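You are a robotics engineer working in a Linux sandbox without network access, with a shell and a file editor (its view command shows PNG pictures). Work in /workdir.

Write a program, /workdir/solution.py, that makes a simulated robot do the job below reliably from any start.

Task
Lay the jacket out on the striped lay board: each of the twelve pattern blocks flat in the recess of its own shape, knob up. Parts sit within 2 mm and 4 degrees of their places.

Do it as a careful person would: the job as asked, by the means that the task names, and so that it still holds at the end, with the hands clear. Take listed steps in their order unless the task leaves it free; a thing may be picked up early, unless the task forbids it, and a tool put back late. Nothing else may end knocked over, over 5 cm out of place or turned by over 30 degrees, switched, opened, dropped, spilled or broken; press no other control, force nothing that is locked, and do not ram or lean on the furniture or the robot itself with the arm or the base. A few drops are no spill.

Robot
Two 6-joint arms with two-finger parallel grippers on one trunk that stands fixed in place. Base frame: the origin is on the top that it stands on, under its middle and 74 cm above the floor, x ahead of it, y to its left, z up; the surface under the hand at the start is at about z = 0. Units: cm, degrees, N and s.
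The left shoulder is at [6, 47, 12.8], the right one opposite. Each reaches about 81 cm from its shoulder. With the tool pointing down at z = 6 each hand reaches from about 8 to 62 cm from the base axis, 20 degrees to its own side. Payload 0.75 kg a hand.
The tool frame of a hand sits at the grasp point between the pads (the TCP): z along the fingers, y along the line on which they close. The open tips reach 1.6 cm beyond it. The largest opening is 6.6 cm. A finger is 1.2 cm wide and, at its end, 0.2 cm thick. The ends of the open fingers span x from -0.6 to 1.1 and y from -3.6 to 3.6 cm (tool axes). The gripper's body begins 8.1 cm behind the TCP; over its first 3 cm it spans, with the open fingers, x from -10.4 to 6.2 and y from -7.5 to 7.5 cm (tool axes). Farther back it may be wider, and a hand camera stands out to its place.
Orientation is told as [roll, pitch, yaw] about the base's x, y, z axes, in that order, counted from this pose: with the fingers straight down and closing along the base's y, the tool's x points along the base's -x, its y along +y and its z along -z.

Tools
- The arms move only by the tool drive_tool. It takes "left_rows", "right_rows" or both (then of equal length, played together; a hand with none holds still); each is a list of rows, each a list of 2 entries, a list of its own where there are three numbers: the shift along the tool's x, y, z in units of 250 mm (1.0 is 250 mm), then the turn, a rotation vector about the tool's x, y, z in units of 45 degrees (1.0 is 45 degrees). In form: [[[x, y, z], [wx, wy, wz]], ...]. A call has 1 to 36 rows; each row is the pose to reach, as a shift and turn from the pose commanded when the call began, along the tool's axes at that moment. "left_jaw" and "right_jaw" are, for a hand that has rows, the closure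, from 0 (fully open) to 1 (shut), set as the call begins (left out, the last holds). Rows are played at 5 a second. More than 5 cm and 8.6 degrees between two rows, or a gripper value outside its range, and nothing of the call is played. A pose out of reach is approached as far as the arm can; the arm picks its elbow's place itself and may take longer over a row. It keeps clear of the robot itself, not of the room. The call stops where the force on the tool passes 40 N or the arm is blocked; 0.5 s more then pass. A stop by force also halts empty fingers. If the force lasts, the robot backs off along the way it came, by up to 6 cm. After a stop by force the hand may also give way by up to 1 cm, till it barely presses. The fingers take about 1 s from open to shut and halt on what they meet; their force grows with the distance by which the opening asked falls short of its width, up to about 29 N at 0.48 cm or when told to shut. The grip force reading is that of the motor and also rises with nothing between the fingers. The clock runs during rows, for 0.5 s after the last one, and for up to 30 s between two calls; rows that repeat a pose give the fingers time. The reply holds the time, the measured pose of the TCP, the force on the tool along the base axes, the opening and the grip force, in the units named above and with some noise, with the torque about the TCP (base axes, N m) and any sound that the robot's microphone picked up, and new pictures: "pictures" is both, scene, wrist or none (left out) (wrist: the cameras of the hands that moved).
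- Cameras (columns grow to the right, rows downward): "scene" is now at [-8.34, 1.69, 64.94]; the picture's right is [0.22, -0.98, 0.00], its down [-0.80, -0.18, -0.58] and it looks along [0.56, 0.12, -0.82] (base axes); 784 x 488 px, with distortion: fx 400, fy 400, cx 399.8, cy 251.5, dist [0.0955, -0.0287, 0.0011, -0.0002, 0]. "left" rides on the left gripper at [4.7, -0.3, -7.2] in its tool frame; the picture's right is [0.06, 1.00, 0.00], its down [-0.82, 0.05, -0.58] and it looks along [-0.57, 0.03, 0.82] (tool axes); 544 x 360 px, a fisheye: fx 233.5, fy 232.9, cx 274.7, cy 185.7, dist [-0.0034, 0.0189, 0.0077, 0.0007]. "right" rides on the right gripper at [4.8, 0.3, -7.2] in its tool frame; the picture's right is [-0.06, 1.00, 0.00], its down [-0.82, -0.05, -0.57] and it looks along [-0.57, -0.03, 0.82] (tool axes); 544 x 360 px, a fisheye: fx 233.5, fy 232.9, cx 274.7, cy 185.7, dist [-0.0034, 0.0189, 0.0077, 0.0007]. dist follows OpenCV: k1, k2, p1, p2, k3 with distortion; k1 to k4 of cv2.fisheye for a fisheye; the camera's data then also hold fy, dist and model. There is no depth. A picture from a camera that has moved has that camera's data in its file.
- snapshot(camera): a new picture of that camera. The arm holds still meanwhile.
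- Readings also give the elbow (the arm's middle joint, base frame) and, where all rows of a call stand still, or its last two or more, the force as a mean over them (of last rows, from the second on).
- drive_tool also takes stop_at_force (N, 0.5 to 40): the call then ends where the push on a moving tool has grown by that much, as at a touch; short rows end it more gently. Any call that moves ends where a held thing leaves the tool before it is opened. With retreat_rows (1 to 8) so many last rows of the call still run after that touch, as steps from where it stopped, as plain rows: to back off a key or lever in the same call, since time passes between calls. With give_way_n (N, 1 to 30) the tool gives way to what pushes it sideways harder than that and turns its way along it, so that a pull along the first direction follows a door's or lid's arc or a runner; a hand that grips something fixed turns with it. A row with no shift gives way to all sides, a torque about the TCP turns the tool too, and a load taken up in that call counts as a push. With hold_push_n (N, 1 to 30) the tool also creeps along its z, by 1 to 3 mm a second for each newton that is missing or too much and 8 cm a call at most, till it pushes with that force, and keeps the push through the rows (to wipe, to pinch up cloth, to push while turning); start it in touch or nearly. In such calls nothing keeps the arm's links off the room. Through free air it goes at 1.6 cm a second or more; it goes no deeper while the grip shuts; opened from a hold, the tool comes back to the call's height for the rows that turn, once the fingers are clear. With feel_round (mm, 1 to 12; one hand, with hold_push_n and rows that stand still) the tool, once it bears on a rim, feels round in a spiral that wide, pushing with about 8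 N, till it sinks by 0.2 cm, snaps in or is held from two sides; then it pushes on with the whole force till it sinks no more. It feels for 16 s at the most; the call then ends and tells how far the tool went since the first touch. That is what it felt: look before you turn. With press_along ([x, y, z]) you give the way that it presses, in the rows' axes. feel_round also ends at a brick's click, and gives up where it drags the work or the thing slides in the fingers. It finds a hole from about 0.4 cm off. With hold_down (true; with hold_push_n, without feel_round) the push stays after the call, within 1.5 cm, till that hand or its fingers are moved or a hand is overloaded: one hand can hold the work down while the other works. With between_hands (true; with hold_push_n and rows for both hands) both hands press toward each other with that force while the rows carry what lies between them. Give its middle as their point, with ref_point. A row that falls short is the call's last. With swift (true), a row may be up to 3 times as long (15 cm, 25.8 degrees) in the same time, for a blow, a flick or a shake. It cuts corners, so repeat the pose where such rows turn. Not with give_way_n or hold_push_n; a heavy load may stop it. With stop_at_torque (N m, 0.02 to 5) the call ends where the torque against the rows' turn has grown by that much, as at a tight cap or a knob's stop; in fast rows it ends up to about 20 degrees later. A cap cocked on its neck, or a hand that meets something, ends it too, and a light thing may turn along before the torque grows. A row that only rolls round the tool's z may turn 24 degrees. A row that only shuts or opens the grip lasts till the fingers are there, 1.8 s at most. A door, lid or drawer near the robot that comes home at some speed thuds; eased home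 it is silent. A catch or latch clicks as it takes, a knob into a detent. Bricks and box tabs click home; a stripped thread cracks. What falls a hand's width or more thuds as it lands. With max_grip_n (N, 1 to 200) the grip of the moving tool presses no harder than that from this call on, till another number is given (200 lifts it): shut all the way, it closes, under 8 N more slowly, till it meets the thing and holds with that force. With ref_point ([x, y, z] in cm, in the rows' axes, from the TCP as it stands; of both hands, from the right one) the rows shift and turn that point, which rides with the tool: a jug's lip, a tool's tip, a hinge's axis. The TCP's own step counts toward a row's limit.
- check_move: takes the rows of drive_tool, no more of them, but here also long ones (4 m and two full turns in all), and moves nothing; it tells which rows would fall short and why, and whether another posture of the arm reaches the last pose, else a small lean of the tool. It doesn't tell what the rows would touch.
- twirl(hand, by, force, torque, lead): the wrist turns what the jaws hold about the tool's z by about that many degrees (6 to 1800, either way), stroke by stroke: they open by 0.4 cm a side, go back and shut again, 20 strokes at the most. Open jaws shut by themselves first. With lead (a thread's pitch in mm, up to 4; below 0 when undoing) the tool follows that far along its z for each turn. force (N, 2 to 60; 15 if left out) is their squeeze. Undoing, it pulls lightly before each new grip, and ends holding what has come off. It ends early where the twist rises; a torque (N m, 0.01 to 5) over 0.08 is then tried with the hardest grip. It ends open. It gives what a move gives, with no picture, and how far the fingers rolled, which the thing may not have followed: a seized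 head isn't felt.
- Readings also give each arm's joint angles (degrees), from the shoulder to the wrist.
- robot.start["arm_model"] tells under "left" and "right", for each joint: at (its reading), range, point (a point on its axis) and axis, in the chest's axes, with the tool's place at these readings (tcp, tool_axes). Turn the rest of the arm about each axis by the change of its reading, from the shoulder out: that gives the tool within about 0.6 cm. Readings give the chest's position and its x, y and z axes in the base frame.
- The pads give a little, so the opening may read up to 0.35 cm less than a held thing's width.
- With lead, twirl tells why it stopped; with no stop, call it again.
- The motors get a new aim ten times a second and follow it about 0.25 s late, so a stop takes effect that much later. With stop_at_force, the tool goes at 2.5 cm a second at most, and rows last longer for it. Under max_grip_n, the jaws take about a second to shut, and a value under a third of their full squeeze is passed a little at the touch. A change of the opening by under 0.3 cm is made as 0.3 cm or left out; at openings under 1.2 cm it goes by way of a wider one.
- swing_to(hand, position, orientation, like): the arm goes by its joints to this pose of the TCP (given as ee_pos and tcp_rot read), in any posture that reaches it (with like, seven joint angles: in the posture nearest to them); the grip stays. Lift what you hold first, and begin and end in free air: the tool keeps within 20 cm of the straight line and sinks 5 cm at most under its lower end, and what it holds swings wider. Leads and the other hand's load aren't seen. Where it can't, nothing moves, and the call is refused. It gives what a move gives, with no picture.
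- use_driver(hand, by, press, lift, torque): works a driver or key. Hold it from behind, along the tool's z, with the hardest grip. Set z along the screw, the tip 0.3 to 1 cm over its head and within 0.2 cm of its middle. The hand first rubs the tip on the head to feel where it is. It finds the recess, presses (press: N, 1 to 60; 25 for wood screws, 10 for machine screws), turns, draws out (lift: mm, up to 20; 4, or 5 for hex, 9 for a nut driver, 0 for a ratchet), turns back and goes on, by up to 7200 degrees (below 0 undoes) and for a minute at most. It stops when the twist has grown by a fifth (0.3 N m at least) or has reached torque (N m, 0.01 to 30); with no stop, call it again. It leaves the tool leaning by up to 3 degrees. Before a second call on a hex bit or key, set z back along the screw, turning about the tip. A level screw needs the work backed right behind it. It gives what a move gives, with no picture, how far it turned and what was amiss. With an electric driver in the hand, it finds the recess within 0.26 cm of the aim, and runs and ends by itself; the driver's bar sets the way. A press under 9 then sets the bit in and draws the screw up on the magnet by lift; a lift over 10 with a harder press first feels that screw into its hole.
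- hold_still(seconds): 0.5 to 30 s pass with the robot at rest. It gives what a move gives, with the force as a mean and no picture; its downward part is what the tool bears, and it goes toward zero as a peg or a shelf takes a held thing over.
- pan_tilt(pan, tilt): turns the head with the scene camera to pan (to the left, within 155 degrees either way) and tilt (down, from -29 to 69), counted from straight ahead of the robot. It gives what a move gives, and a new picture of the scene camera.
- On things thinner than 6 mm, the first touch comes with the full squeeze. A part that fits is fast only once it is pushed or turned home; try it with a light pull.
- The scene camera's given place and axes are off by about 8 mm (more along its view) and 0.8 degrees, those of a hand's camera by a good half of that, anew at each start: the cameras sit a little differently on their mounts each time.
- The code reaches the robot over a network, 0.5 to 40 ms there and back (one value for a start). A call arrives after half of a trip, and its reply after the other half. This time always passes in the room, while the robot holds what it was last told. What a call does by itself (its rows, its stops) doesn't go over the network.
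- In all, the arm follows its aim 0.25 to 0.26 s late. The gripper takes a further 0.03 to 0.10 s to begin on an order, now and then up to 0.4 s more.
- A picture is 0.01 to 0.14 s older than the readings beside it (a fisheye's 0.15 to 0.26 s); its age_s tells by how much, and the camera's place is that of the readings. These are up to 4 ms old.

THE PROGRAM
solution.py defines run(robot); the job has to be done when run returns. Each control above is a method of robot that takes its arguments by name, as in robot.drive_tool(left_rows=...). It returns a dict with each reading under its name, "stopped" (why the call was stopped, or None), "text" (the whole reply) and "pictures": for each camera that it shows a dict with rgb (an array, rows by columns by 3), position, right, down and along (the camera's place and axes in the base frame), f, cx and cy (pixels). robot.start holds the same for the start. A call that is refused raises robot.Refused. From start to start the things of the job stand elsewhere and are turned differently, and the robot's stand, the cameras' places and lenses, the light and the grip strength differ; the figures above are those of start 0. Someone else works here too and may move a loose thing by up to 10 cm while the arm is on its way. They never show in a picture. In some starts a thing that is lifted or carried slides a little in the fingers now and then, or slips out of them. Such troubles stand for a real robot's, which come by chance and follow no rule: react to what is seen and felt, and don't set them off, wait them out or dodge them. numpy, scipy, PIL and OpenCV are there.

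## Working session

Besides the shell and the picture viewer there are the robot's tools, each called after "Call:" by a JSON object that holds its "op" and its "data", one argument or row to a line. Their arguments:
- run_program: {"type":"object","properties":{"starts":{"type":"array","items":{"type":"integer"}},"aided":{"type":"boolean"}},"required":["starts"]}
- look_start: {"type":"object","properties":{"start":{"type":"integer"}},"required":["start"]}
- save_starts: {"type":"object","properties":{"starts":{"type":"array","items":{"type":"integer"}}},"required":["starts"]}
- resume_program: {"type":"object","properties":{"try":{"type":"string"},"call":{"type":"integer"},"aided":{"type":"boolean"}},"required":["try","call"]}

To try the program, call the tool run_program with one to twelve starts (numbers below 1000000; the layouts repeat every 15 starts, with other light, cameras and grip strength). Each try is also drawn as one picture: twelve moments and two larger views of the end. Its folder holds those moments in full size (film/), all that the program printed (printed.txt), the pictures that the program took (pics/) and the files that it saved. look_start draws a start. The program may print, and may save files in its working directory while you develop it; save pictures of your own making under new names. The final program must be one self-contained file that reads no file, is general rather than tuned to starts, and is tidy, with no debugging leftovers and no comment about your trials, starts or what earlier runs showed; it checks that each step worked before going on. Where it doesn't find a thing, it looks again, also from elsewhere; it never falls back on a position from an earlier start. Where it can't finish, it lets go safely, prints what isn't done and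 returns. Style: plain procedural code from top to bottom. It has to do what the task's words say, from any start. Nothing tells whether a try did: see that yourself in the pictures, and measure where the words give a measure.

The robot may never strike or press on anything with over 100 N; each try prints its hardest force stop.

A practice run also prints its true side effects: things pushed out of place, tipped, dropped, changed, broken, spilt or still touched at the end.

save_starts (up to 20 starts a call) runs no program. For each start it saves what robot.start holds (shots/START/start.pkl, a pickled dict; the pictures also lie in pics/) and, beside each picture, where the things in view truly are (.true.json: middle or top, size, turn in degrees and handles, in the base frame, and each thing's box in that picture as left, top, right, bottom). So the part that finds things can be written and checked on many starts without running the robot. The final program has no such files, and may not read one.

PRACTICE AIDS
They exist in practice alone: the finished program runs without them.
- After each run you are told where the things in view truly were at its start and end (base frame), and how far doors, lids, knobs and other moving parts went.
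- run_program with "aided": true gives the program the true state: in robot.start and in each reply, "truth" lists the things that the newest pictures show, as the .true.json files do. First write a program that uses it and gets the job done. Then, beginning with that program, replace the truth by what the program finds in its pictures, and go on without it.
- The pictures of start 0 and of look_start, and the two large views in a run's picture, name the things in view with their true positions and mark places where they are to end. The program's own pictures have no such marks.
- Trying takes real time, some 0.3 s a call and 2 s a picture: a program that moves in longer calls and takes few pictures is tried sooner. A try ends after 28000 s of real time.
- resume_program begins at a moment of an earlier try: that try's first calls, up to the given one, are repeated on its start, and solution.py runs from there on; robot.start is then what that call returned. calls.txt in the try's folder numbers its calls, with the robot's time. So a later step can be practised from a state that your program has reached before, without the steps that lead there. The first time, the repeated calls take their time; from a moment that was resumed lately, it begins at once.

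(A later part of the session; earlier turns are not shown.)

Call:
{"op": "run_program", "data": {
  "starts": [19,17,28]
}}

```text
start 19: the program ran to its end; ended at 1098 s after 523 calls; force stops 0; side effects: none; picture: runs/013_start19/film.png
truly, at the start (base frame, cm): lay board middle [29.4, -6.2, 1.2], turned 90.0 degrees; forepart block middle [24.4, -41.3, 1.4], turned -105.0 degrees; backpart block middle [45.2, 23.6, 1.4], turned -86.0 degrees; backpart block middle [51.0, -34.2, 1.4], turned 97.0 degrees; forepart block middle [18.0, 28.2, 1.4], turned 155.0 degrees; sleeve block middle [33.5, 31.3, 1.4], turned -83.0 degrees; undersleeve block middle [65.2, -34.4, 1.4], turned -180.0 degrees; collar block middle [58.2, -4.8, 1.4], turned 134.0 degrees; belt block middle [59.2, -20.4, 1.4], turned 18.0 degrees; undersleeve block middle [50.5, 37.8, 1.4], turned 169.0 degrees; sleeve block middle [42.2, -40.8, 1.4], turned -91.0 degrees; pocket block middle [72.8, -8.8, 1.4], turned -160.0 degrees; pocket block middle [67.3, 17.8, 1.4], turned 148.0 degrees
truly, at the end (base frame, cm): lay board middle [29.4, -6.2, 1.2], turned 90.0 degrees; forepart block middle [38.9, -16.1, 3.0], turned 90.0 degrees; backpart block middle [32.6, -16.3, 3.0], turned -90.0 degrees; backpart block middle [26.4, -16.2, 3.0], turned 90.0 degrees; forepart block middle [14.2, -13.7, 2.8], turned -88.0 degrees; sleeve block middle [39.5, -1.2, 3.0], turned -90.0 degrees; undersleeve block middle [34.8, -2.0, 3.0], turned 90.0 degrees; collar block middle [31.0, -2.7, 3.0], turned 90.0 degrees; belt block middle [27.7, -2.9, 3.0], turned -90.0 degrees; undersleeve block middle [24.0, -2.0, 3.0], turned -90.0 degrees; sleeve block middle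 [19.3, -1.3, 3.0], turned 90.0 degrees; pocket block middle [32.9, 8.6, 3.0], turned 89.0 degrees; pocket block middle [25.7, 8.5, 3.0], turned -90.0 degrees
s tan undersleeve 0.98
[511 1068s]    head sees tan collar 1.00
[511 1068s]    head sees tan belt 1.00
[511 1068s]    head sees tan pocket 1.00
[511 1068s]    head sees tan pocket 1.00
[512 1072s] view scene -7.68204 -0.46053 63.78119 -1.89019 1.90932 -0.55192 0.991 0.989 1.021
[512 1072s] check board 1364 0.95 <0.1 -0.5 -0.2 mm -0.07 0.13 -0.01>
[513 1073s] view scene -9.32420 -0.45029 62.36116 -2.00459 2.02449 -0.38467 0.991 0.989 1.021
[514 1075s] view scene -8.91988 4.39985 63.79234 -2.31395 1.21865 -0.35081 0.991 0.989 1.021
[515 1077s] view scene -9.43452 -5.12648 63.79252 -1.27808 2.47860 -0.72097 0.991 0.989 1.021
[516 1080s] view scene -14.28227 7.09265 62.82072 -2.68690 0.24864 -0.05210 0.991 0.989 1.021
[517 1083s] view scene -15.15688 -7.25033 62.83105 -0.25314 3.01540 -0.68146 0.991 0.989 1.021
[517 1083s] found green forepart 0.59 (15.51 -13.09 0.80 yaw 91.8 tilt 0.0)
[517 1083s]    head sees tan forepart 1.00
[517 1083s]    head sees green backpart 1.00
[517 1083s]    head sees tan backpart 1.00
[517 1083s]    head sees tan sleeve 1.00
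[517 1083s]    head sees green undersleeve 0.99
[517 1083s]    head sees tan undersleeve 0.97
[517 1083s]    head sees tan collar 1.00
[517 1083s]    head sees tan belt 1.00
[517 1083s]    head sees tan pocket 1.00
[517 1083s]    head sees tan pocket 1.00
[518 1087s] view scene -7.67069 -0.44996 63.79245 -1.88989 1.90771 -0.55296 0.991 0.989 1.021
[518 1087s] check board 1370 0.95 <0.2 -0.6 -0.3 mm -0.09 0.14 -0.01>
[519 1088s] view scene -9.31278 -0.44978 62.37205 -2.00447 2.02300 -0.38567 0.991 0.989 1.021
[520 1090s] view scene -8.94123 4.40009 63.77058 -2.31627 1.21821 -0.34937 0.991 0.989 1.021
[521 1092s] view scene -9.45729 -5.13640 63.77069 -1.27678 2.48145 -0.71899 0.991 0.989 1.021
[522 1095s] view scene -14.29377 7.09353 62.82041 -2.68755 0.24580 -0.05145 0.991 0.989 1.021
[523 1098s] view scene -15.16829 -7.24941 62.82064 -0.25074 3.01613 -0.68082 0.991 0.989 1.021
[523 1098s] found green forepart 0.60 (15.51 -13.09 0.80 yaw 91.7 tilt 0.0)
[523 1098s]    head sees tan forepart 1.00
[523 1098s]    head sees green backpart 1.00
[523 1098s]    head sees tan backpart 1.00
[523 1098s]    head sees tan sleeve 1.00
[523 1098s]    head sees green undersleeve 0.98
[523 1098s]    head sees tan undersleeve 0.99
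[523 1098s]    head sees tan collar 1.00
[523 1098s]    head sees tan belt 1.00
[523 1098s]    head sees tan pocket 1.00
[523 1098s]    head sees tan pocket 0.99
Not in their recesses: green forepart.

start 17: the program ran to its end; ended at 1775 s after 477 calls; force stops 0; side effects: none; picture: runs/013_start17/film.png
truly, at the start (base frame, cm): lay board middle [26.7, -6.2, 1.2], turned -1.0 degrees; forepart block middle [19.9, -35.6, 1.4], turned -38.0 degrees; backpart block middle [64.7, 24.7, 1.4], turned -4.0 degrees; backpart block middle [51.2, -27.3, 1.4], turned 178.0 degrees; forepart block middle [29.6, 23.0, 1.4], turned -15.0 degrees; sleeve block middle [48.7, 22.6, 1.4], turned 138.0 degrees; undersleeve block middle [48.8, -41.0, 1.4], turned -14.0 degrees; collar block middle [55.8, 2.3, 1.4], turned 60.0 degrees; belt block middle [67.5, -1.8, 1.4], turned 130.0 degrees; undersleeve block middle [47.0, 42.5, 1.4], turned 164.0 degrees; sleeve block middle [34.4, -29.9, 1.4], turned -107.0 degrees; pocket block middle [70.1, -13.0, 1.4], turned -78.0 degrees; pocket block middle [57.5, 39.7, 1.4], turned -78.0 degrees
truly, at the end (base frame, cm): lay board middle [26.7, -6.2, 1.2], turned -1.0 degrees; forepart block middle [16.6, -15.4, 3.0], turned -1.0 degrees; backpart block middle [16.8, -2.8, 3.0], turned -1.0 degrees; forepart block middle [16.9, 3.4, 3.0], turned 179.0 degrees; sleeve block middle [48.7, 22.6, 1.4], turned 138.0 degrees; undersleeve block middle [30.9, -11.7, 3.0], turned -1.0 degrees; collar block middle [30.6, -6.5, 3.1], turned 2.0 degrees; belt block middle [67.5, -1.8, 1.4], turned 130.0 degrees; undersleeve block middle [31.1, -0.9, 3.0], turned 179.0 degrees; sleeve block middle [32.0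, 4.0, 3.0], turned -1.0 degrees; pocket block middle [70.1, -13.0, 1.4], turned -78.0 degrees; pocket block middle [41.6, -2.9, 3.0], turned 178.0 degrees
2.40 yaw -1.3 tilt 0.0)
[470 1750s] view right 31.54099 -13.33641 19.83566 -2.95781 0.05136 0.00279 31.55714 -11.48761 11.30959 -1.74488 -1.78041 -0.77200 6.55 0.964 1.002 1.037
[470 1750s]    fit tan belt 62 0.65 <1.6 5.7 2.6 mm 1.27 -0.02 -0.33>
[470 1750s]       free 65 0.68 <1.7 3.4 1.6 mm 0.97 1.44 -3.34>
[470 1750s]     candidate tan belt 0.60
[470 1750s]    fit tan belt 64 0.67 <-1.6 -5.7 2.6 mm -1.26 0.03 -0.31>
[470 1750s]       free 69 0.67 <-1.3 -5.4 2.4 mm -1.51 -0.03 -0.39>
[470 1750s]     candidate tan belt 0.60
[470 1750s]    fit tan belt 56 0.58 <-0.9 -6.8 2.8 mm -1.41 -0.03 -0.29>
[470 1750s]       free 63 0.62 <-0.7 -6.6 2.7 mm -1.51 -0.03 -0.39>
[470 1750s]     candidate tan belt 0.54
[470 1750s]    fit tan belt 61 0.63 <1.4 5.5 2.3 mm 1.18 -0.01 -0.21>
[470 1750s]       free 64 0.62 <0.6 6.6 2.6 mm 1.62 -0.05 -0.32>
[470 1750s]     candidate tan belt 0.53
[470 1750s]   look tan belt (31.72 -7.51 4.31 yaw 5.3 tilt 46.2) moved <-1.0 8.0 -4.3 mm 3.89 133.67 -112.87>
[470 1750s] PLAN tan belt left tilt 4 heading 90 seat (31.72 -7.51 4.31 yaw 5.3 tilt 46.2) -> (30.37 -4.77 2.40 yaw 178.7 tilt 0.0)
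[473 1766s] view left 31.36577 -3.32827 19.35057 0.21861 -3.08149 0.20740 31.44593 -3.98166 10.85981 1.88376 -1.70801 0.73028 6.61 0.935 0.997 1.080
[473 1766s]    fit tan collar 54 0.47 <-2.5 1.4 -0.5 mm -2.66 -0.84 -1.92>
[473 1766s]       free 58 0.50 <-3.5 -0.4 0.9 mm -5.00 -2.47 -6.17>
[473 1766s]     candidate tan collar 0.31
[473 1766s]    fit tan collar 42 0.40 <-1.1 -5.8 3.1 mm -4.53 -0.21 -0.29>
[473 1766s]       free 45 0.42 <-1.4 -6.0 3.0 mm -4.68 -1.46 -3.48>
[473 1766s]     candidate tan collar 0.30
[473 1766s]    fit tan pocket 24 0.26 <-0.1 -0.2 0.6 mm 0.15 -0.09 -0.70>
[473 1766s]       free 26 0.28 <-1.0 -0.6 1.5 mm 1.26 -9.52 -3.30>
[473 1766s]     candidate tan pocket 0.26
[473 1766s]    fit tan pocket 29 0.31 <0.0 -0.0 -0.1 mm -0.04 -0.06 -0.06>
[473 1766s]       free 30 0.32 <0.1 -0.1 -0.4 mm -0.50 0.11 -0.16>
[473 1766s]     candidate tan pocket 0.23
Taking stock, as the tan belt isn't where it was seen.
Once more, as a move of the left arm was refused: -0.0015151515151516914 is not a number from 0 to 1.
Once more, as a move of the left arm was refused: -0.0015151515151516914 is not a number from 0 to 1.
Once more, as a move of the left arm was refused: -0.0015151515151516914 is not a number from 0 to 1.
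Stopping, as the arm finds no way on.
Not in their recesses: green backpart, tan sleeve, tan collar, tan belt, tan pocket.

start 28: the program ran to its end; ended at 1083 s after 495 calls; force stops 0; side effects: none; picture: runs/013_start28/film.png
truly, at the start (base frame, cm): lay board middle [39.4, 1.4, 1.2], turned -157.0 degrees; forepart block middle [40.9, 36.8, 1.4], turned 108.0 degrees; backpart block middle [10.7, -28.9, 1.4], turned 83.0 degrees; backpart block middle [15.8, 32.3, 1.4], turned -90.0 degrees; forepart block middle [39.0, -30.8, 1.4], turned -155.0 degrees; sleeve block middle [25.7, -37.5, 1.4], turned 92.0 degrees; undersleeve block middle [3.3, 26.4, 1.4], turned 155.0 degrees; collar block middle [6.4, -9.6, 1.4], turned -101.0 degrees; belt block middle [-2.2, -15.4, 1.4], turned 59.0 degrees; undersleeve block middle [0.2, -31.6, 1.4], turned -18.0 degrees; sleeve block middle [28.3, 31.1, 1.4], turned 78.0 degrees; pocket block middle [-1.3, 10.8, 1.4], turned -130.0 degrees; pocket block middle [0.2, -23.5, 1.4], turned -83.0 degrees
truly, at the end (base frame, cm): lay board middle [39.5, 1.4, 1.2], turned -157.0 degrees; forepart block middle [45.1, 14.0, 3.0], turned -157.0 degrees; backpart block middle [47.6, 8.2, 3.0], turned 23.0 degrees; backpart block middle [50.0, 2.4, 3.0], turned -157.0 degrees; forepart block middle [52.4, -3.3, 3.0], turned 23.0 degrees; sleeve block middle [31.0, 8.8, 3.0], turned 23.0 degrees; undersleeve block middle [33.5, 4.8, 3.0], turned -157.0 degrees; collar block middle [35.6, 1.6, 3.0], turned -157.0 degrees; belt block middle [37.2, -1.3, 3.0], turned -157.0 degrees; undersleeve block middle [37.7, -5.2, 3.0], turned 23.0 degrees; sleeve block middle [38.9, -9.8, 3.0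], turned -157.0 degrees; pocket block middle [24.5, -0.9, 3.0], turned -157.0 degrees; pocket block middle [27.3, -7.6, 3.0], turned 23.0 degrees
6 mm 0.05 0.18 0.02>
[479 1040s]   confirm <-0.0 0.8 -0.6 mm 0.05 0.18 0.02>
[482 1050s] view right 34.52792 5.15389 17.65569 2.49419 0.42103 0.12266 35.84375 0.69639 10.61826 -1.73988 -2.61502 0.01138 6.59 0.997 0.997 1.007
[482 1050s]    fit tan collar 126 0.99 <-0.4 -0.2 -0.8 mm -1.24 -0.07 0.13>
[482 1050s]   confirm <-0.4 -0.2 -0.8 mm -1.24 -0.07 0.13>
[485 1064s] view left 45.72637 9.14457 16.79970 2.07504 0.68945 0.33710 49.82409 3.12462 11.45207 1.34488 2.47451 -0.24369 6.55 1.006 0.994 0.999
[485 1064s]    fit tan backpart 243 1.00 <-0.3 0.9 -0.3 mm -0.32 0.06 -0.04>
[485 1064s]   confirm <-0.3 0.9 -0.3 mm -0.32 0.06 -0.04>
[487 1067s] view left 31.93520 8.56106 18.42251 2.47669 0.57211 0.18048 33.97041 4.11529 10.82505 -1.73923 -2.60947 -0.00687 6.55 1.006 0.994 0.999
[487 1067s]    fit green undersleeve 160 1.00 <0.2 -0.6 0.2 mm -0.56 0.15 -0.04>
[487 1067s]   confirm <0.2 -0.6 0.2 mm -0.56 0.15 -0.04>
[489 1070s] view left 42.52566 11.56451 18.10918 2.13563 1.14596 0.44429 47.39201 8.03780 11.36313 0.95723 2.84397 -0.07744 6.55 1.006 0.994 0.999
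[489 1070s]    fit green backpart 239 1.00 <-0.3 0.4 -0.2 mm -0.20 0.20 0.12>
[489 1070s]   confirm <-0.3 0.4 -0.2 mm -0.20 0.20 0.12>
[491 1073s] view left 29.19669 12.86873 18.59777 2.47397 0.57338 0.18152 31.24572 8.40893 11.01226 -1.73851 -2.61242 -0.00481 6.55 1.006 0.994 0.999
[491 1073s]    fit tan sleeve 197 1.00 <-0.5 0.9 -0.1 mm -0.84 0.31 -0.01>
[491 1073s]   confirm <-0.5 0.9 -0.1 mm -0.84 0.31 -0.01>
[493 1076s] view left 44.14899 17.94804 18.69907 2.46779 0.57250 0.18308 46.22001 13.44611 11.14449 1.73898 2.61425 -0.00028 6.55 1.006 0.994 0.999
[493 1076s]    fit tan forepart 252 1.00 <-1.0 -0.4 -0.5 mm -0.59 0.22 -0.24>
[493 1076s]   confirm <-1.0 -0.4 -0.5 mm -0.59 0.22 -0.24>
[495 1083s] view scene -9.10535 0.13705 64.45656 -1.92557 1.88680 -0.53914 0.956 1.006 1.041
[495 1083s] check board 1310 0.99 <-1.9 0.4 -0.7 mm 0.11 0.07 -0.14>
[495 1083s]    head sees tan forepart 1.00
[495 1083s]    head sees green forepart 1.00
[495 1083s]    head sees green backpart 1.00
[495 1083s]    head sees tan backpart 1.00
[495 1083s]    head sees tan sleeve 1.00
[495 1083s]    head sees green sleeve 0.99
[495 1083s]    head sees green undersleeve 1.00
[495 1083s]    head sees tan undersleeve 0.95
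[495 1083s]    head sees tan collar 1.00
[495 1083s]    head sees tan belt 1.00
[495 1083s]    head sees tan pocket 0.99
[495 1083s]    head sees tan pocket 1.00
All twelve blocks lie flat in their recesses.
```

```bash
cd /workdir && for s in 19 17 28; do echo "=== $s"; grep -E "DROPPED|PLAN|found|Taking|Once|Stopping|look |out of its|!!" runs/013_start$s/printed.txt | awk '/DROPPED/{f=1} f' | cut -c1-170 | head -90; done
```

```text
=== 19
[198 411s] DROPPED green undersleeve (41.33 -1.01 6.70 yaw 117.2 tilt 0.0)
Taking stock, as test drop.
[203 422s] found green forepart 0.95 (19.33 27.61 0.74 yaw -25.4 tilt 0.0)
[203 422s] found green backpart 0.94 (45.91 23.47 0.76 yaw 93.6 tilt 0.0)
[203 422s] found tan collar 0.90 (58.65 -5.07 0.75 yaw 134.5 tilt 0.0)
[203 422s] found tan pocket 0.87 (67.61 17.57 0.75 yaw -34.6 tilt 0.0)
[203 422s] found green undersleeve 0.86 (42.07 -1.06 3.06 yaw 114.2 tilt 0.0)
[203 422s] found tan pocket 0.79 (73.12 -9.05 0.75 yaw 23.5 tilt 0.0)
[203 422s] PLAN green undersleeve right tilt 8 heading -80 seat (42.07 -1.06 3.06 yaw 114.2 tilt 0.0) -> (35.31 -2.32 2.40 yaw 90.1 tilt 0.0)
[205 432s]   look green undersleeve (42.02 -0.97 3.12 yaw 114.8 tilt 1.8) moved <1.0 0.1 0.6 mm 1.66 -0.56 0.61>
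[231 475s] PLAN tan collar right tilt 32 heading -90 seat (58.65 -5.07 0.75 yaw 134.5 tilt 0.0) -> (31.39 -2.79 2.40 yaw 90.1 tilt 0.0)
[233 479s]   look tan collar (58.51 -5.06 0.63 yaw 134.5 tilt 0.5) moved <1.1 1.0 -1.2 mm 0.47 0.06 -0.07>
[242 496s] DROPPED tan collar (35.79 -6.74 6.70 yaw 112.6 tilt 0.0)
Taking stock, as test drop.
[247 506s] found green forepart 0.95 (19.33 27.61 0.74 yaw -25.4 tilt 0.0)
[247 506s] found green backpart 0.94 (45.90 23.46 0.76 yaw 93.6 tilt 0.0)
[247 506s] found tan pocket 0.84 (67.57 17.54 0.75 yaw -36.7 tilt 0.0)
[247 506s] found tan collar 0.76 (35.22 -6.91 4.36 yaw 119.5 tilt 0.0)
[247 506s] found tan pocket 0.65 (73.07 -9.03 0.75 yaw 103.5 tilt 0.0)
[247 506s] PLAN tan collar right tilt 0 heading 60 seat (35.22 -6.91 4.36 yaw 119.5 tilt 0.0) -> (31.39 -2.79 2.40 yaw 90.1 tilt 0.0)
[250 519s]   look tan collar (36.03 -6.87 3.28 yaw 122.1 tilt 3.8) moved <-3.6 -7.3 -10.8 mm -2.54 2.82 2.64>
[253 525s] PLAN tan collar right tilt 0 heading 60 seat (36.03 -6.87 3.28 yaw 122.1 tilt 3.8) -> (31.39 -2.79 2.40 yaw 90.1 tilt 0.0)
[255 527s]   look tan collar (36.02 -6.86 3.20 yaw 121.9 tilt 3.0) moved <0.1 0.1 -0.7 mm 1.28 -0.14 -0.18>
[278 560s] PLAN green forepart left tilt 24 heading -130 seat (19.33 27.61 0.74 yaw -25.4 tilt 0.0) -> (20.64 -15.49 2.40 yaw 90.1 tilt 0.0)
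[282 577s]   look green forepart (19.15 27.42 0.86 yaw -25.1 tilt 0.1) moved <-0.8 -2.5 1.1 mm 0.02 -0.14 0.29>
[290 596s] DROPPED green forepart (16.81 -13.36 6.70 yaw 85.3 tilt 0.0)
Taking stock, as test drop.
[296 610s] found green backpart 0.94 (45.90 23.47 0.76 yaw 93.6 tilt 0.0)
[296 610s] found tan pocket 0.85 (67.60 17.56 0.75 yaw -34.5 tilt 0.0)
[297 612s] found tan pocket 0.88 (72.88 -9.04 0.76 yaw 19.1 tilt 0.0)
[301 624s] found green forepart 0.58 (15.53 -13.09 0.80 yaw 92.4 tilt 0.0)
[301 624s] PLAN green backpart left tilt 32 heading -150 seat (45.90 23.47 0.76 yaw 93.6 tilt 0.0) -> (33.15 -16.22 2.40 yaw 90.1 tilt 0.0)
[303 631s]   look green backpart (45.84 23.37 0.83 yaw 93.8 tilt 0.2) moved <-1.0 0.7 0.7 mm 0.04 0.22 0.14>
[313 650s] DROPPED green backpart (28.65 -8.52 6.70 yaw 129.9 tilt 0.0)
Taking stock, as test drop.
[319 664s] found green backpart 0.91 (29.15 -9.00 2.81 yaw 134.0 tilt 11.1)
[319 664s] found tan pocket 0.86 (73.19 -9.08 0.76 yaw 17.4 tilt 0.0)
[319 664s] found tan pocket 0.85 (67.61 17.58 0.75 yaw -35.3 tilt 0.0)
[324 680s] found green forepart 0.59 (15.53 -13.08 0.80 yaw 92.3 tilt 0.0)
[324 680s] PLAN green backpart right tilt 0 heading -90 seat (29.15 -9.00 2.81 yaw 134.0 tilt 11.1) -> (33.15 -16.22 2.40 yaw 90.1 tilt 0.0)
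[326 690s]   look green backpart (28.32 -8.77 4.04 yaw 134.2 tilt 14.5) moved <9.3 5.4 10.4 mm 4.07 -1.12 0.42>
[384 791s] PLAN tan pocket left tilt 32 heading 20 shift (67.61 17.58 0.75 yaw -35.3 tilt 0.0) -> (53.00 24.00 0.75 yaw -35.8 tilt 0.0)
[387 804s]   look tan pocket (67.67 17.68 0.90 yaw -31.7 tilt 0.1) moved <-0.1 1.2 1.4 mm -0.02 0.08 3.57>
[403 831s] PLAN tan pocket left tilt 0 heading 90 seat (53.22 23.93 0.75 yaw -36.0 tilt 0.0) -> (26.26 8.32 2.40 yaw 90.1 tilt 0.0)
[405 838s]   look tan pocket (53.30 23.83 0.92 yaw -36.7 tilt 0.0) moved <1.3 -0.4 1.7 mm 0.03 -0.00 -0.65>
[413 859s] DROPPED tan pocket (24.70 5.72 6.70 yaw 109.9 tilt 0.0)
Taking stock, as test drop.
[419 873s] found tan pocket 0.79 (25.70 5.31 2.87 yaw 111.1 tilt 6.9)
[419 873s] found tan pocket 0.72 (73.07 -9.05 0.76 yaw 101.7 tilt 0.0)
[424 885s] found green forepart 0.59 (15.50 -13.06 0.80 yaw 91.9 tilt 0.0)
[424 885s] PLAN tan pocket left tilt 0 heading -90 seat (25.70 5.31 2.87 yaw 111.1 tilt 6.9) -> (26.26 8.32 2.40 yaw 90.1 tilt 0.0)
[426 893s]   look tan pocket (25.53 5.28 3.06 yaw 112.1 tilt 1.4) moved <0.2 1.8 1.8 mm -3.01 -4.95 1.08>
[448 925s] PLAN tan pocket right tilt 64 heading -60 shift (73.07 -9.05 0.76 yaw 101.7 tilt 0.0) -> (53.00 15.00 0.75 yaw 125.0 tilt 0.0)
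[451 940s]   look tan pocket (73.13 -8.91 0.51 yaw 20.2 tilt 0.4) moved <1.2 -0.9 -2.4 mm 0.09 0.42 -81.52>
[451 940s] PLAN tan pocket right tilt 64 heading 10 shift (73.13 -8.91 0.51 yaw 20.2 tilt 0.4) -> (29.00 27.00 0.75 yaw 63.4 tilt 0.0)
[453 944s]   look tan pocket (73.17 -8.95 0.49 yaw 20.1 tilt 0.4) moved <0.2 -0.5 -0.2 mm 0.05 -0.01 -0.07>
[470 975s] PLAN tan pocket left tilt 0 heading -90 seat (28.85 27.02 0.75 yaw 63.9 tilt 0.0) -> (33.44 8.45 2.40 yaw -89.9 tilt 0.0)
[474 990s]   look tan pocket (28.60 26.89 0.78 yaw 64.3 tilt 0.0) moved <-2.3 1.7 0.3 mm -0.02 -0.01 0.49>
[505 1053s] found green forepart 0.59 (15.50 -13.09 0.80 yaw 91.7 tilt 0.0)
[511 1068s] found green forepart 0.59 (15.56 -13.07 0.81 yaw 92.4 tilt 0.0)
[517 1083s] found green forepart 0.59 (15.51 -13.09 0.80 yaw 91.8 tilt 0.0)
[523 1098s] found green forepart 0.60 (15.51 -13.09 0.80 yaw 91.7 tilt 0.0)
=== 17
[192 398s] DROPPED tan pocket (45.52 2.31 6.70 yaw -4.4 tilt 0.0)
Taking stock, as test drop.
[197 409s] found green backpart 0.93 (65.09 24.57 0.76 yaw 175.7 tilt 0.0)
[197 409s] found tan sleeve 0.91 (48.99 22.34 0.76 yaw -42.4 tilt 0.0)
[197 409s] found tan pocket 0.91 (45.16 2.06 3.05 yaw -3.8 tilt 0.0)
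[197 409s] found tan collar 0.90 (56.26 2.04 0.75 yaw 59.8 tilt 0.0)
[197 409s] found tan pocket 0.88 (70.60 -13.32 0.75 yaw 100.9 tilt 0.0)
[197 409s] found tan belt 0.88 (68.06 -2.08 0.75 yaw -49.6 tilt 0.0)
[197 409s] PLAN tan pocket left tilt 20 heading -90 seat (45.16 2.06 3.05 yaw -3.8 tilt 0.0) -> (41.93 -3.14 2.40 yaw -1.3 tilt 0.0)
[199 420s]   look tan pocket (45.12 2.00 3.03 yaw -3.8 tilt 0.5) moved <-0.3 -0.6 -0.2 mm -0.33 0.32 -0.04>
[223 455s] PLAN tan collar left tilt 32 heading -100 seat (56.26 2.04 0.75 yaw 59.8 tilt 0.0) -> (30.69 -7.99 2.40 yaw -1.3 tilt 0.0)
[225 460s]   look tan collar (56.24 2.06 0.77 yaw 59.6 tilt 0.2) moved <0.0 0.3 0.2 mm -0.19 0.08 -0.23>
[233 478s] DROPPED tan collar (30.81 -9.02 6.70 yaw -17.9 tilt 0.0)
Taking stock, as test drop.
[238 490s] found green backpart 0.93 (65.11 24.58 0.75 yaw 175.7 tilt 0.0)
[238 490s] found tan sleeve 0.91 (48.99 22.35 0.76 yaw -42.3 tilt 0.0)
[238 490s] found tan pocket 0.88 (70.59 -13.32 0.75 yaw 101.0 tilt 0.0)
[238 490s] found tan belt 0.88 (68.06 -2.09 0.75 yaw -49.7 tilt 0.0)
[243 508s] found tan collar 0.60 (31.10 -7.53 3.42 yaw -177.9 tilt 54.4)
[243 508s] PLAN tan collar right tilt 12 heading 80 seat (31.10 -7.53 3.42 yaw -177.9 tilt 54.4) -> (30.69 -7.99 2.40 yaw -1.3 tilt 0.0)
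[245 520s]   look tan collar (31.12 -7.60 4.48 yaw -174.9 tilt 49.1) moved <-1.9 -8.0 6.7 mm 102.28 -13.85 2.81>
[245 520s] PLAN tan collar left tilt 12 heading -70 seat (31.12 -7.60 4.48 yaw -174.9 tilt 49.1) -> (30.69 -7.99 2.40 yaw -1.3 tilt 0.0)
[248 537s]   look tan collar (31.19 -7.67 4.09 yaw -0.4 tilt 54.4) moved <-0.8 -2.4 -3.1 mm -1.01 137.29 107.79>
[248 537s] PLAN tan collar right tilt 12 heading -70 seat (31.19 -7.67 4.09 yaw -0.4 tilt 54.4) -> (30.69 -7.99 2.40 yaw -1.3 tilt 0.0)
[251 553s]   look tan collar (30.98 -7.72 4.70 yaw -176.0 tilt 49.4) moved <-2.4 4.5 3.8 mm 5.17 -138.12 -108.07>
[251 553s] PLAN tan collar left tilt 12 heading -70 seat (30.98 -7.72 4.70 yaw -176.0 tilt 49.4) -> (30.69 -7.99 2.40 yaw -1.3 tilt 0.0)
[254 570s]   look tan belt (31.56 -7.27 5.77 yaw -179.7 tilt 55.3) moved <-6.0 5.5 10.1 mm -104.64 1.54 -4.25>
[254 570s] PLAN tan belt right tilt 8 heading 90 seat (31.56 -7.27 5.77 yaw -179.7 tilt 55.3) -> (30.37 -4.77 2.40 yaw -1.3 tilt 0.0)
[257 587s]   look tan belt (31.75 -7.49 4.22 yaw -174.8 tilt 46.4) moved <-1.6 14.0 -7.1 mm 101.61 -1.60 5.53>
[257 587s] PLAN tan belt left tilt 4 heading -90 seat (31.75 -7.49 4.22 yaw -174.8 tilt 46.4) -> (30.37 -4.77 2.40 yaw -1.3 tilt 0.0)
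[260 604s]   look tan belt (31.80 -7.64 4.23 yaw -1.0 tilt 48.8) moved <-0.4 1.2 -1.0 mm -0.38 128.38 117.08>
[260 604s] PLAN tan belt right tilt 4 heading -90 seat (31.80 -7.64 4.23 yaw -1.0 tilt 48.8) -> (30.37 -4.77 2.40 yaw 178.7 tilt 0.0)
[263 622s]   look tan belt (31.89 -7.37 3.90 yaw -173.5 tilt 44.6) moved <0.9 -0.7 -4.2 mm -3.09 -125.75 -118.16>
[263 622s] PLAN tan belt left tilt 4 heading -90 seat (31.89 -7.37 3.90 yaw -173.5 tilt 44.6) -> (30.37 -4.77 2.40 yaw -1.3 tilt 0.0)
[266 639s]   look tan belt (31.56 -7.32 5.37 yaw 0.1 tilt 52.3) moved <3.8 9.6 11.0 mm 7.30 130.02 115.39>
[266 639s] PLAN tan belt right tilt 8 heading -90 seat (31.56 -7.32 5.37 yaw 0.1 tilt 52.3) -> (30.37 -4.77 2.40 yaw 178.7 tilt 0.0)
[269 656s]   look tan belt (31.66 -7.58 4.48 yaw -175.7 tilt 48.7) moved <0.7 -8.7 -3.4 mm -2.48 -135.51 -112.10>
[269 656s] PLAN tan belt left tilt 4 heading -90 seat (31.66 -7.58 4.48 yaw -175.7 tilt 48.7) -> (30.37 -4.77 2.40 yaw -1.3 tilt 0.0)
[272 673s]   look tan belt (31.69 -7.48 4.77 yaw 179.5 tilt 48.7) moved <-0.4 1.5 2.6 mm -97.23 -0.22 -5.46>
[272 673s] PLAN tan belt right tilt 4 heading 90 seat (31.69 -7.48 4.77 yaw 179.5 tilt 48.7) -> (30.37 -4.77 2.40 yaw -1.3 tilt 0.0)
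[275 690s]   look tan belt (31.77 -7.51 4.28 yaw -175.2 tilt 46.7) moved <-0.7 3.9 -3.1 mm 95.22 0.07 6.03>
[275 690s] PLAN tan belt left tilt 4 heading -90 seat (31.77 -7.51 4.28 yaw -175.2 tilt 46.7) -> (30.37 -4.77 2.40 yaw -1.3 tilt 0.0)
[278 707s]   look tan belt (31.91 -7.69 4.12 yaw 178.9 tilt 48.7) moved <-1.2 0.1 -2.5 mm -95.23 -1.93 -6.70>
[278 707s] PLAN tan belt right tilt 4 heading 90 seat (31.91 -7.69 4.12 yaw 178.9 tilt 48.7) -> (30.37 -4.77 2.40 yaw -1.3 tilt 0.0)
[281 724s]   look tan belt (31.80 -7.46 4.09 yaw 6.1 tilt 44.5) moved <1.2 -1.3 -2.0 mm 1.23 125.66 -118.60>
[281 724s] PLAN tan belt left tilt 4 heading 90 seat (31.80 -7.46 4.09 yaw 6.1 tilt 44.5) -> (30.37 -4.77 2.40 yaw 178.7 tilt 0.0)
[284 740s]   look tan belt (31.80 -7.71 3.96 yaw -0.6 tilt 50.2) moved <-0.2 -0.9 -2.7 mm 94.56 -2.73 -7.50>
[284 740s] PLAN tan belt right tilt 4 heading -90 seat (31.80 -7.71 3.96 yaw -0.6 tilt 50.2) -> (30.37 -4.77 2.40 yaw 178.7 tilt 0.0)
[287 757s]   look tan belt (31.65 -7.68 4.69 yaw -174.7 tilt 44.9) moved <-1.4 5.8 4.5 mm -1.09 -128.39 -117.62>
[287 757s] PLAN tan belt left tilt 4 heading -90 seat (31.65 -7.68 4.69 yaw -174.7 tilt 44.9) -> (30.37 -4.77 2.40 yaw -1.3 tilt 0.0)
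[290 774s]   look tan collar (31.04 -7.56 4.60 yaw 0.7 tilt 54.8) moved <6.0 -1.9 0.6 mm 1.96 134.13 113.17>
[290 774s] PLAN tan collar right tilt 12 heading -70 seat (31.04 -7.56 4.60 yaw 0.7 tilt 54.8) -> (30.69 -7.99 2.40 yaw -1.3 tilt 0.0)
[293 790s]   look tan belt (31.75 -7.43 4.03 yaw 3.5 tilt 46.7) moved <7.0 -4.0 -4.4 mm -101.21 -3.64 3.53>
[293 790s] PLAN tan belt left tilt 4 heading 90 seat (31.75 -7.43 4.03 yaw 3.5 tilt 46.7) -> (30.37 -4.77 2.40 yaw 178.7 tilt 0.0)
[296 805s]   look tan belt (31.69 -7.58 4.44 yaw -0.2 tilt 48.9) moved <-0.4 -4.0 1.7 mm 95.20 3.47 -4.31>
[296 805s] PLAN tan belt right tilt 4 heading -90 seat (31.69 -7.58 4.44 yaw -0.2 tilt 48.9) -> (30.37 -4.77 2.40 yaw 178.7 tilt 0.0)
[299 822s]   look tan belt (31.70 -7.50 4.29 yaw -174.8 tilt 45.9) moved <0.1 -0.7 -1.6 mm -1.26 -128.35 -118.26>
[299 822s] PLAN tan belt left tilt 4 heading -90 seat (31.70 -7.50 4.29 yaw -174.8 tilt 45.9) -> (30.37 -4.77 2.40 yaw -1.3 tilt 0.0)
[302 838s]   look tan belt (31.79 -7.61 4.32 yaw 179.2 tilt 49.8) moved <-0.8 1.0 -0.6 mm -95.54 0.05 -6.86>
[302 838s] PLAN tan belt right tilt 4 heading 90 seat (31.79 -7.61 4.32 yaw 179.2 tilt 49.8) -> (30.37 -4.77 2.40 yaw -1.3 tilt 0.0)
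[305 855s]   look tan belt (31.85 -7.41 4.09 yaw -173.8 tilt 44.4) moved <-0.5 0.4 -3.0 mm 94.08 -2.18 7.81>
[305 855s] PLAN tan belt left tilt 4 heading -90 seat (31.85 -7.41 4.09 yaw -173.8 tilt 44.4) -> (30.37 -4.77 2.40 yaw -1.3 tilt 0.0)
[308 872s]   look tan collar (31.27 -7.59 4.40 yaw -1.5 tilt 53.5) moved <6.0 3.0 1.3 mm -6.91 129.76 112.63>
[308 872s] PLAN tan collar right tilt 8 heading -70 seat (31.27 -7.59 4.40 yaw -1.5 tilt 53.5) -> (30.69 -7.99 2.40 yaw -1.3 tilt 0.0)
[311 888s]   look tan belt (31.77 -7.51 4.27 yaw 5.0 tilt 45.8) moved <5.1 -0.0 -1.2 mm -99.05 -7.96 7.93>
[311 888s] PLAN tan belt left tilt 4 heading 90 seat (31.77 -7.51 4.27 yaw 5.0 tilt 45.8) -> (30.37 -4.77 2.40 yaw 178.7 tilt 0.0)
[314 904s]   look tan collar (31.18 -7.59 4.47 yaw -1.0 tilt 53.8) moved <-5.9 -1.7 1.4 mm 99.46 5.53 -7.29>
[314 904s] PLAN tan collar right tilt 8 heading -70 seat (31.18 -7.59 4.47 yaw -1.0 tilt 53.8) -> (30.69 -7.99 2.40 yaw -1.3 tilt 0.0)
[317 920s]   look tan belt (31.78 -7.47 4.21 yaw -175.1 tilt 44.9) moved <6.2 -1.0 -2.3 mm 8.10 -131.62 -113.00>
[317 920s] PLAN tan belt left tilt 4 heading -90 seat (31.78 -7.47 4.21 yaw -175.1 tilt 44.9) -> (30.37 -4.77 2.40 yaw -1.3 tilt 0.0)
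[320 937s]   look tan belt (31.79 -7.63 4.22 yaw 179.6 tilt 50.4) moved <0.1 1.2 -1.1 mm -95.08 -0.22 -6.00>
[320 937s] PLAN tan belt right tilt 4 heading 90 seat (31.79 -7.63 4.22 yaw 179.6 tilt 50.4) -> (30.37 -4.77 2.40 yaw -1.3 tilt 0.0)
[323 953s]   look tan belt (31.85 -7.43 4.09 yaw 5.9 tilt 44.4) moved <-0.5 -0.3 -2.4 mm 2.90 127.85 -117.62>
[323 953s] PLAN tan belt left tilt 4 heading 90 seat (31.85 -7.43 4.09 yaw 5.9 tilt 44.4) -> (30.37 -4.77 2.40 yaw 178.7 tilt 0.0)
[326 970s]   look tan collar (31.24 -7.62 4.40 yaw -1.6 tilt 54.0) moved <-6.3 -3.1 1.3 mm 98.34 5.82 -8.96>
[326 970s] PLAN tan collar right tilt 8 heading -70 seat (31.24 -7.62 4.40 yaw -1.6 tilt 54.0) -> (30.69 -7.99 2.40 yaw -1.3 tilt 0.0)
[329 986s]   look tan collar (31.05 -7.72 4.64 yaw -175.4 tilt 47.8) moved <-2.1 1.1 2.1 mm 7.53 -134.66 -109.33>
[329 986s] PLAN tan collar left tilt 12 heading -70 seat (31.05 -7.72 4.64 yaw -175.4 tilt 47.8) -> (30.69 -7.99 2.40 yaw -1.3 tilt 0.0)
[332 1003s]   look tan belt (30.96 -7.46 5.14 yaw -179.5 tilt 55.7) moved <0.7 1.9 5.3 mm -103.45 -1.48 -4.85>
[332 1003s] PLAN tan belt right tilt 8 heading 90 seat (30.96 -7.46 5.14 yaw -179.5 tilt 55.7) -> (30.37 -4.77 2.40 yaw -1.3 tilt 0.0)
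[335 1020s]   look tan belt (30.24 -7.52 4.02 yaw 3.1 tilt 44.5) moved <6.7 9.7 -6.0 mm -1.81 135.96 -113.62>
[335 1020s] PLAN tan belt left tilt 4 heading 90 seat (30.24 -7.52 4.02 yaw 3.1 tilt 44.5) -> (30.37 -4.77 2.40 yaw 178.7 tilt 0.0)
[338 1037s]   look tan collar (31.04 -7.54 4.60 yaw 0.3 tilt 54.0) moved <7.9 -4.6 3.8 mm 98.56 -1.40 -3.13>
[338 1037s] PLAN tan collar right tilt 12 heading -70 seat (31.04 -7.54 4.60 yaw 0.3 tilt 54.0) -> (30.69 -7.99 2.40 yaw -1.3 tilt 0.0)
[341 1053s]   look tan belt (31.77 -7.50 4.25 yaw -176.5 tilt 48.0) moved <7.3 -2.6 -2.4 mm 6.51 -136.96 -111.29>
[341 1053s] PLAN tan belt left tilt 4 heading -80 seat (31.77 -7.50 4.25 yaw -176.5 tilt 48.0) -> (30.37 -4.77 2.40 yaw -1.3 tilt 0.0)
[344 1069s]   look tan collar (31.18 -7.54 4.62 yaw -2.0 tilt 51.9) moved <5.7 3.1 2.8 mm -14.72 132.64 112.05>
[344 1069s] PLAN tan collar right tilt 4 heading -70 seat (31.18 -7.54 4.62 yaw -2.0 tilt 51.9) -> (30.69 -7.99 2.40 yaw -1.3 tilt 0.0)
[347 1086s]   look tan collar (31.08 -7.68 4.62 yaw -174.5 tilt 47.5) moved <-0.9 -1.0 1.1 mm 4.11 -131.78 -111.21>
[347 1086s] PLAN tan collar left tilt 12 heading -70 seat (31.08 -7.68 4.62 yaw -174.5 tilt 47.5) -> (30.69 -7.99 2.40 yaw -1.3 tilt 0.0)
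=== 28
[206 451s] DROPPED tan pocket (24.85 0.19 6.70 yaw 33.7 tilt 0.0)
Taking stock, as test drop.
[211 462s] found green backpart 0.95 (10.73 -29.21 0.69 yaw -97.0 tilt 0.0)
[211 462s] found green forepart 0.95 (39.97 -30.73 0.76 yaw 25.2 tilt 0.0)
[211 462s] found green sleeve 0.95 (28.95 30.88 0.74 yaw 77.3 tilt 0.0)
[211 462s] found tan sleeve 0.94 (25.70 -37.45 0.71 yaw -88.4 tilt 0.0)
[211 462s] found tan backpart 0.93 (16.14 32.06 0.72 yaw -89.7 tilt 0.0)
[211 462s] found tan pocket 0.92 (25.05 -0.20 3.05 yaw 37.2 tilt 0.0)
[211 462s] PLAN tan pocket left tilt 0 heading -60 seat (25.05 -0.20 3.05 yaw 37.2 tilt 0.0) -> (24.57 -1.37 2.40 yaw 22.7 tilt 0.0)
[213 473s]   look tan pocket (24.94 -0.12 2.96 yaw 36.4 tilt 1.8) moved <-0.4 1.3 -0.9 mm -1.48 1.10 -0.75>
[238 510s] PLAN tan backpart left tilt 20 heading 130 seat (16.14 32.06 0.72 yaw -89.7 tilt 0.0) -> (50.10 2.29 2.40 yaw -157.3 tilt 0.0)
[240 516s]   look tan backpart (16.15 32.21 0.86 yaw -89.7 tilt 0.3) moved <-1.5 0.1 1.4 mm -0.10 0.25 0.04>
[247 532s] DROPPED tan backpart (46.37 9.88 6.70 yaw -159.2 tilt 0.0)
Taking stock, as test drop.
[252 542s] found green backpart 0.95 (10.73 -29.21 0.69 yaw -97.0 tilt 0.0)
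[252 542s] found green sleeve 0.95 (28.95 30.88 0.74 yaw 77.3 tilt 0.0)
[252 542s] found green forepart 0.94 (39.97 -30.74 0.76 yaw 25.1 tilt 0.0)
[252 542s] found tan sleeve 0.94 (25.70 -37.44 0.71 yaw -88.5 tilt 0.0)
[257 560s] found tan backpart 0.57 (44.85 10.42 3.16 yaw -127.6 tilt 3.9)
[257 560s] PLAN tan backpart left tilt 20 heading 100 seat (44.85 10.42 3.16 yaw -127.6 tilt 3.9) -> (50.10 2.29 2.40 yaw -157.3 tilt 0.0)
[259 568s]   look tan backpart (44.29 10.52 4.47 yaw -125.1 tilt 10.9) moved <1.8 -5.5 13.0 mm -2.63 6.44 2.80>
[283 606s] PLAN tan sleeve right tilt 12 heading -130 seat (25.70 -37.44 0.71 yaw -88.5 tilt 0.0) -> (31.25 8.68 2.40 yaw -157.3 tilt 0.0)
[286 620s]   look tan sleeve (25.66 -37.60 0.74 yaw -88.5 tilt 0.3) moved <1.5 -0.5 0.2 mm -0.25 0.14 -0.03>
[294 638s] DROPPED tan sleeve (32.08 8.31 6.70 yaw -129.4 tilt 0.0)
Taking stock, as test drop.
[299 650s] found green backpart 0.96 (10.74 -29.21 0.70 yaw -97.0 tilt 0.0)
[299 650s] found green sleeve 0.95 (28.95 30.87 0.74 yaw 77.3 tilt 0.0)
[299 650s] found green forepart 0.95 (39.97 -30.73 0.76 yaw 25.2 tilt 0.0)
[299 650s] found tan sleeve 0.91 (32.55 8.24 3.05 yaw -129.5 tilt 0.0)
[299 650s] PLAN tan sleeve left tilt 0 heading 90 seat (32.55 8.24 3.05 yaw -129.5 tilt 0.0) -> (31.25 8.68 2.40 yaw -157.3 tilt 0.0)
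[301 659s]   look tan sleeve (32.48 8.24 3.13 yaw -129.4 tilt 1.1) moved <0.5 -0.6 0.8 mm 0.92 0.60 0.11>
[324 698s] PLAN green sleeve left tilt 28 heading 100 seat (28.95 30.87 0.74 yaw 77.3 tilt 0.0) -> (38.72 -10.22 2.40 yaw -157.3 tilt 0.0)
[326 706s]   look green sleeve (29.08 30.91 0.81 yaw 77.4 tilt 0.3) moved <0.7 -1.1 0.7 mm -0.34 0.07 0.11>
[334 724s] DROPPED green sleeve (41.40 -8.69 6.70 yaw -174.2 tilt 0.0)
Taking stock, as test drop.
[339 736s] found green backpart 0.96 (10.74 -29.21 0.70 yaw -97.0 tilt 0.0)
[339 736s] found green forepart 0.94 (39.97 -30.73 0.76 yaw 25.1 tilt 0.0)
[339 736s] found green sleeve 0.91 (41.48 -8.74 3.05 yaw -173.0 tilt 0.0)
[339 736s] PLAN green sleeve right tilt 0 heading -90 seat (41.48 -8.74 3.05 yaw -173.0 tilt 0.0) -> (38.72 -10.22 2.40 yaw -157.3 tilt 0.0)
[341 745s]   look green sleeve (41.39 -8.72 3.02 yaw -172.4 tilt 2.0) moved <0.9 -0.3 -0.3 mm 1.89 -0.74 0.61>
[364 781s] PLAN green forepart right tilt 20 heading -120 seat (39.97 -30.73 0.76 yaw 25.1 tilt 0.0) -> (51.59 -3.96 2.40 yaw -157.3 tilt 0.0)
[367 792s]   look green forepart (40.06 -30.90 0.70 yaw 25.2 tilt 0.3) moved <0.1 -1.9 -0.6 mm 0.30 -0.02 0.06>
[375 813s] DROPPED green forepart (46.48 1.66 6.70 yaw -168.1 tilt 0.0)
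Taking stock, as test drop.
[380 824s] found green backpart 0.96 (10.74 -29.21 0.70 yaw -97.0 tilt 0.0)
[380 824s] found green forepart 0.88 (46.88 1.27 4.03 yaw -168.4 tilt 11.1)
[380 824s] PLAN green forepart right tilt 20 heading -150 seat (46.88 1.27 4.03 yaw -168.4 tilt 11.1) -> (51.59 -3.96 2.40 yaw -157.3 tilt 0.0)
[382 833s]   look green forepart (46.46 1.33 4.38 yaw -168.4 tilt 11.0) moved <3.3 -1.5 4.2 mm 0.05 -0.14 -0.02>
[406 868s] PLAN green backpart right tilt 0 heading 80 shift (10.74 -29.21 0.70 yaw -97.0 tilt 0.0) -> (11.00 -9.00 0.75 yaw -134.6 tilt 0.0)
[408 876s]   look green backpart (10.67 -29.25 0.83 yaw -96.9 tilt 0.8) moved <0.5 -0.6 1.3 mm -0.79 -0.22 0.11>
[420 899s] PLAN green backpart left tilt 0 heading 90 seat (10.91 -8.86 0.75 yaw -134.6 tilt 0.0) -> (47.44 7.87 2.40 yaw -157.3 tilt 0.0)
[424 914s]   look green backpart (10.75 -8.73 0.68 yaw -136.4 tilt 0.6) moved <0.2 -2.1 -0.7 mm -0.61 0.07 -1.82>
[434 933s] DROPPED green backpart (40.08 3.02 6.70 yaw -144.4 tilt 0.0)
Taking stock, as test drop.
[439 943s] found green backpart 0.89 (40.77 2.95 3.86 yaw -144.9 tilt 9.6)
[439 943s] PLAN green backpart left tilt 8 heading 120 seat (40.77 2.95 3.86 yaw -144.9 tilt 9.6) -> (47.44 7.87 2.40 yaw -157.3 tilt 0.0)
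[441 951s]   look green backpart (40.38 2.93 4.28 yaw -145.1 tilt 10.1) moved <4.0 -2.1 3.5 mm -1.98 -0.26 -0.21>
```

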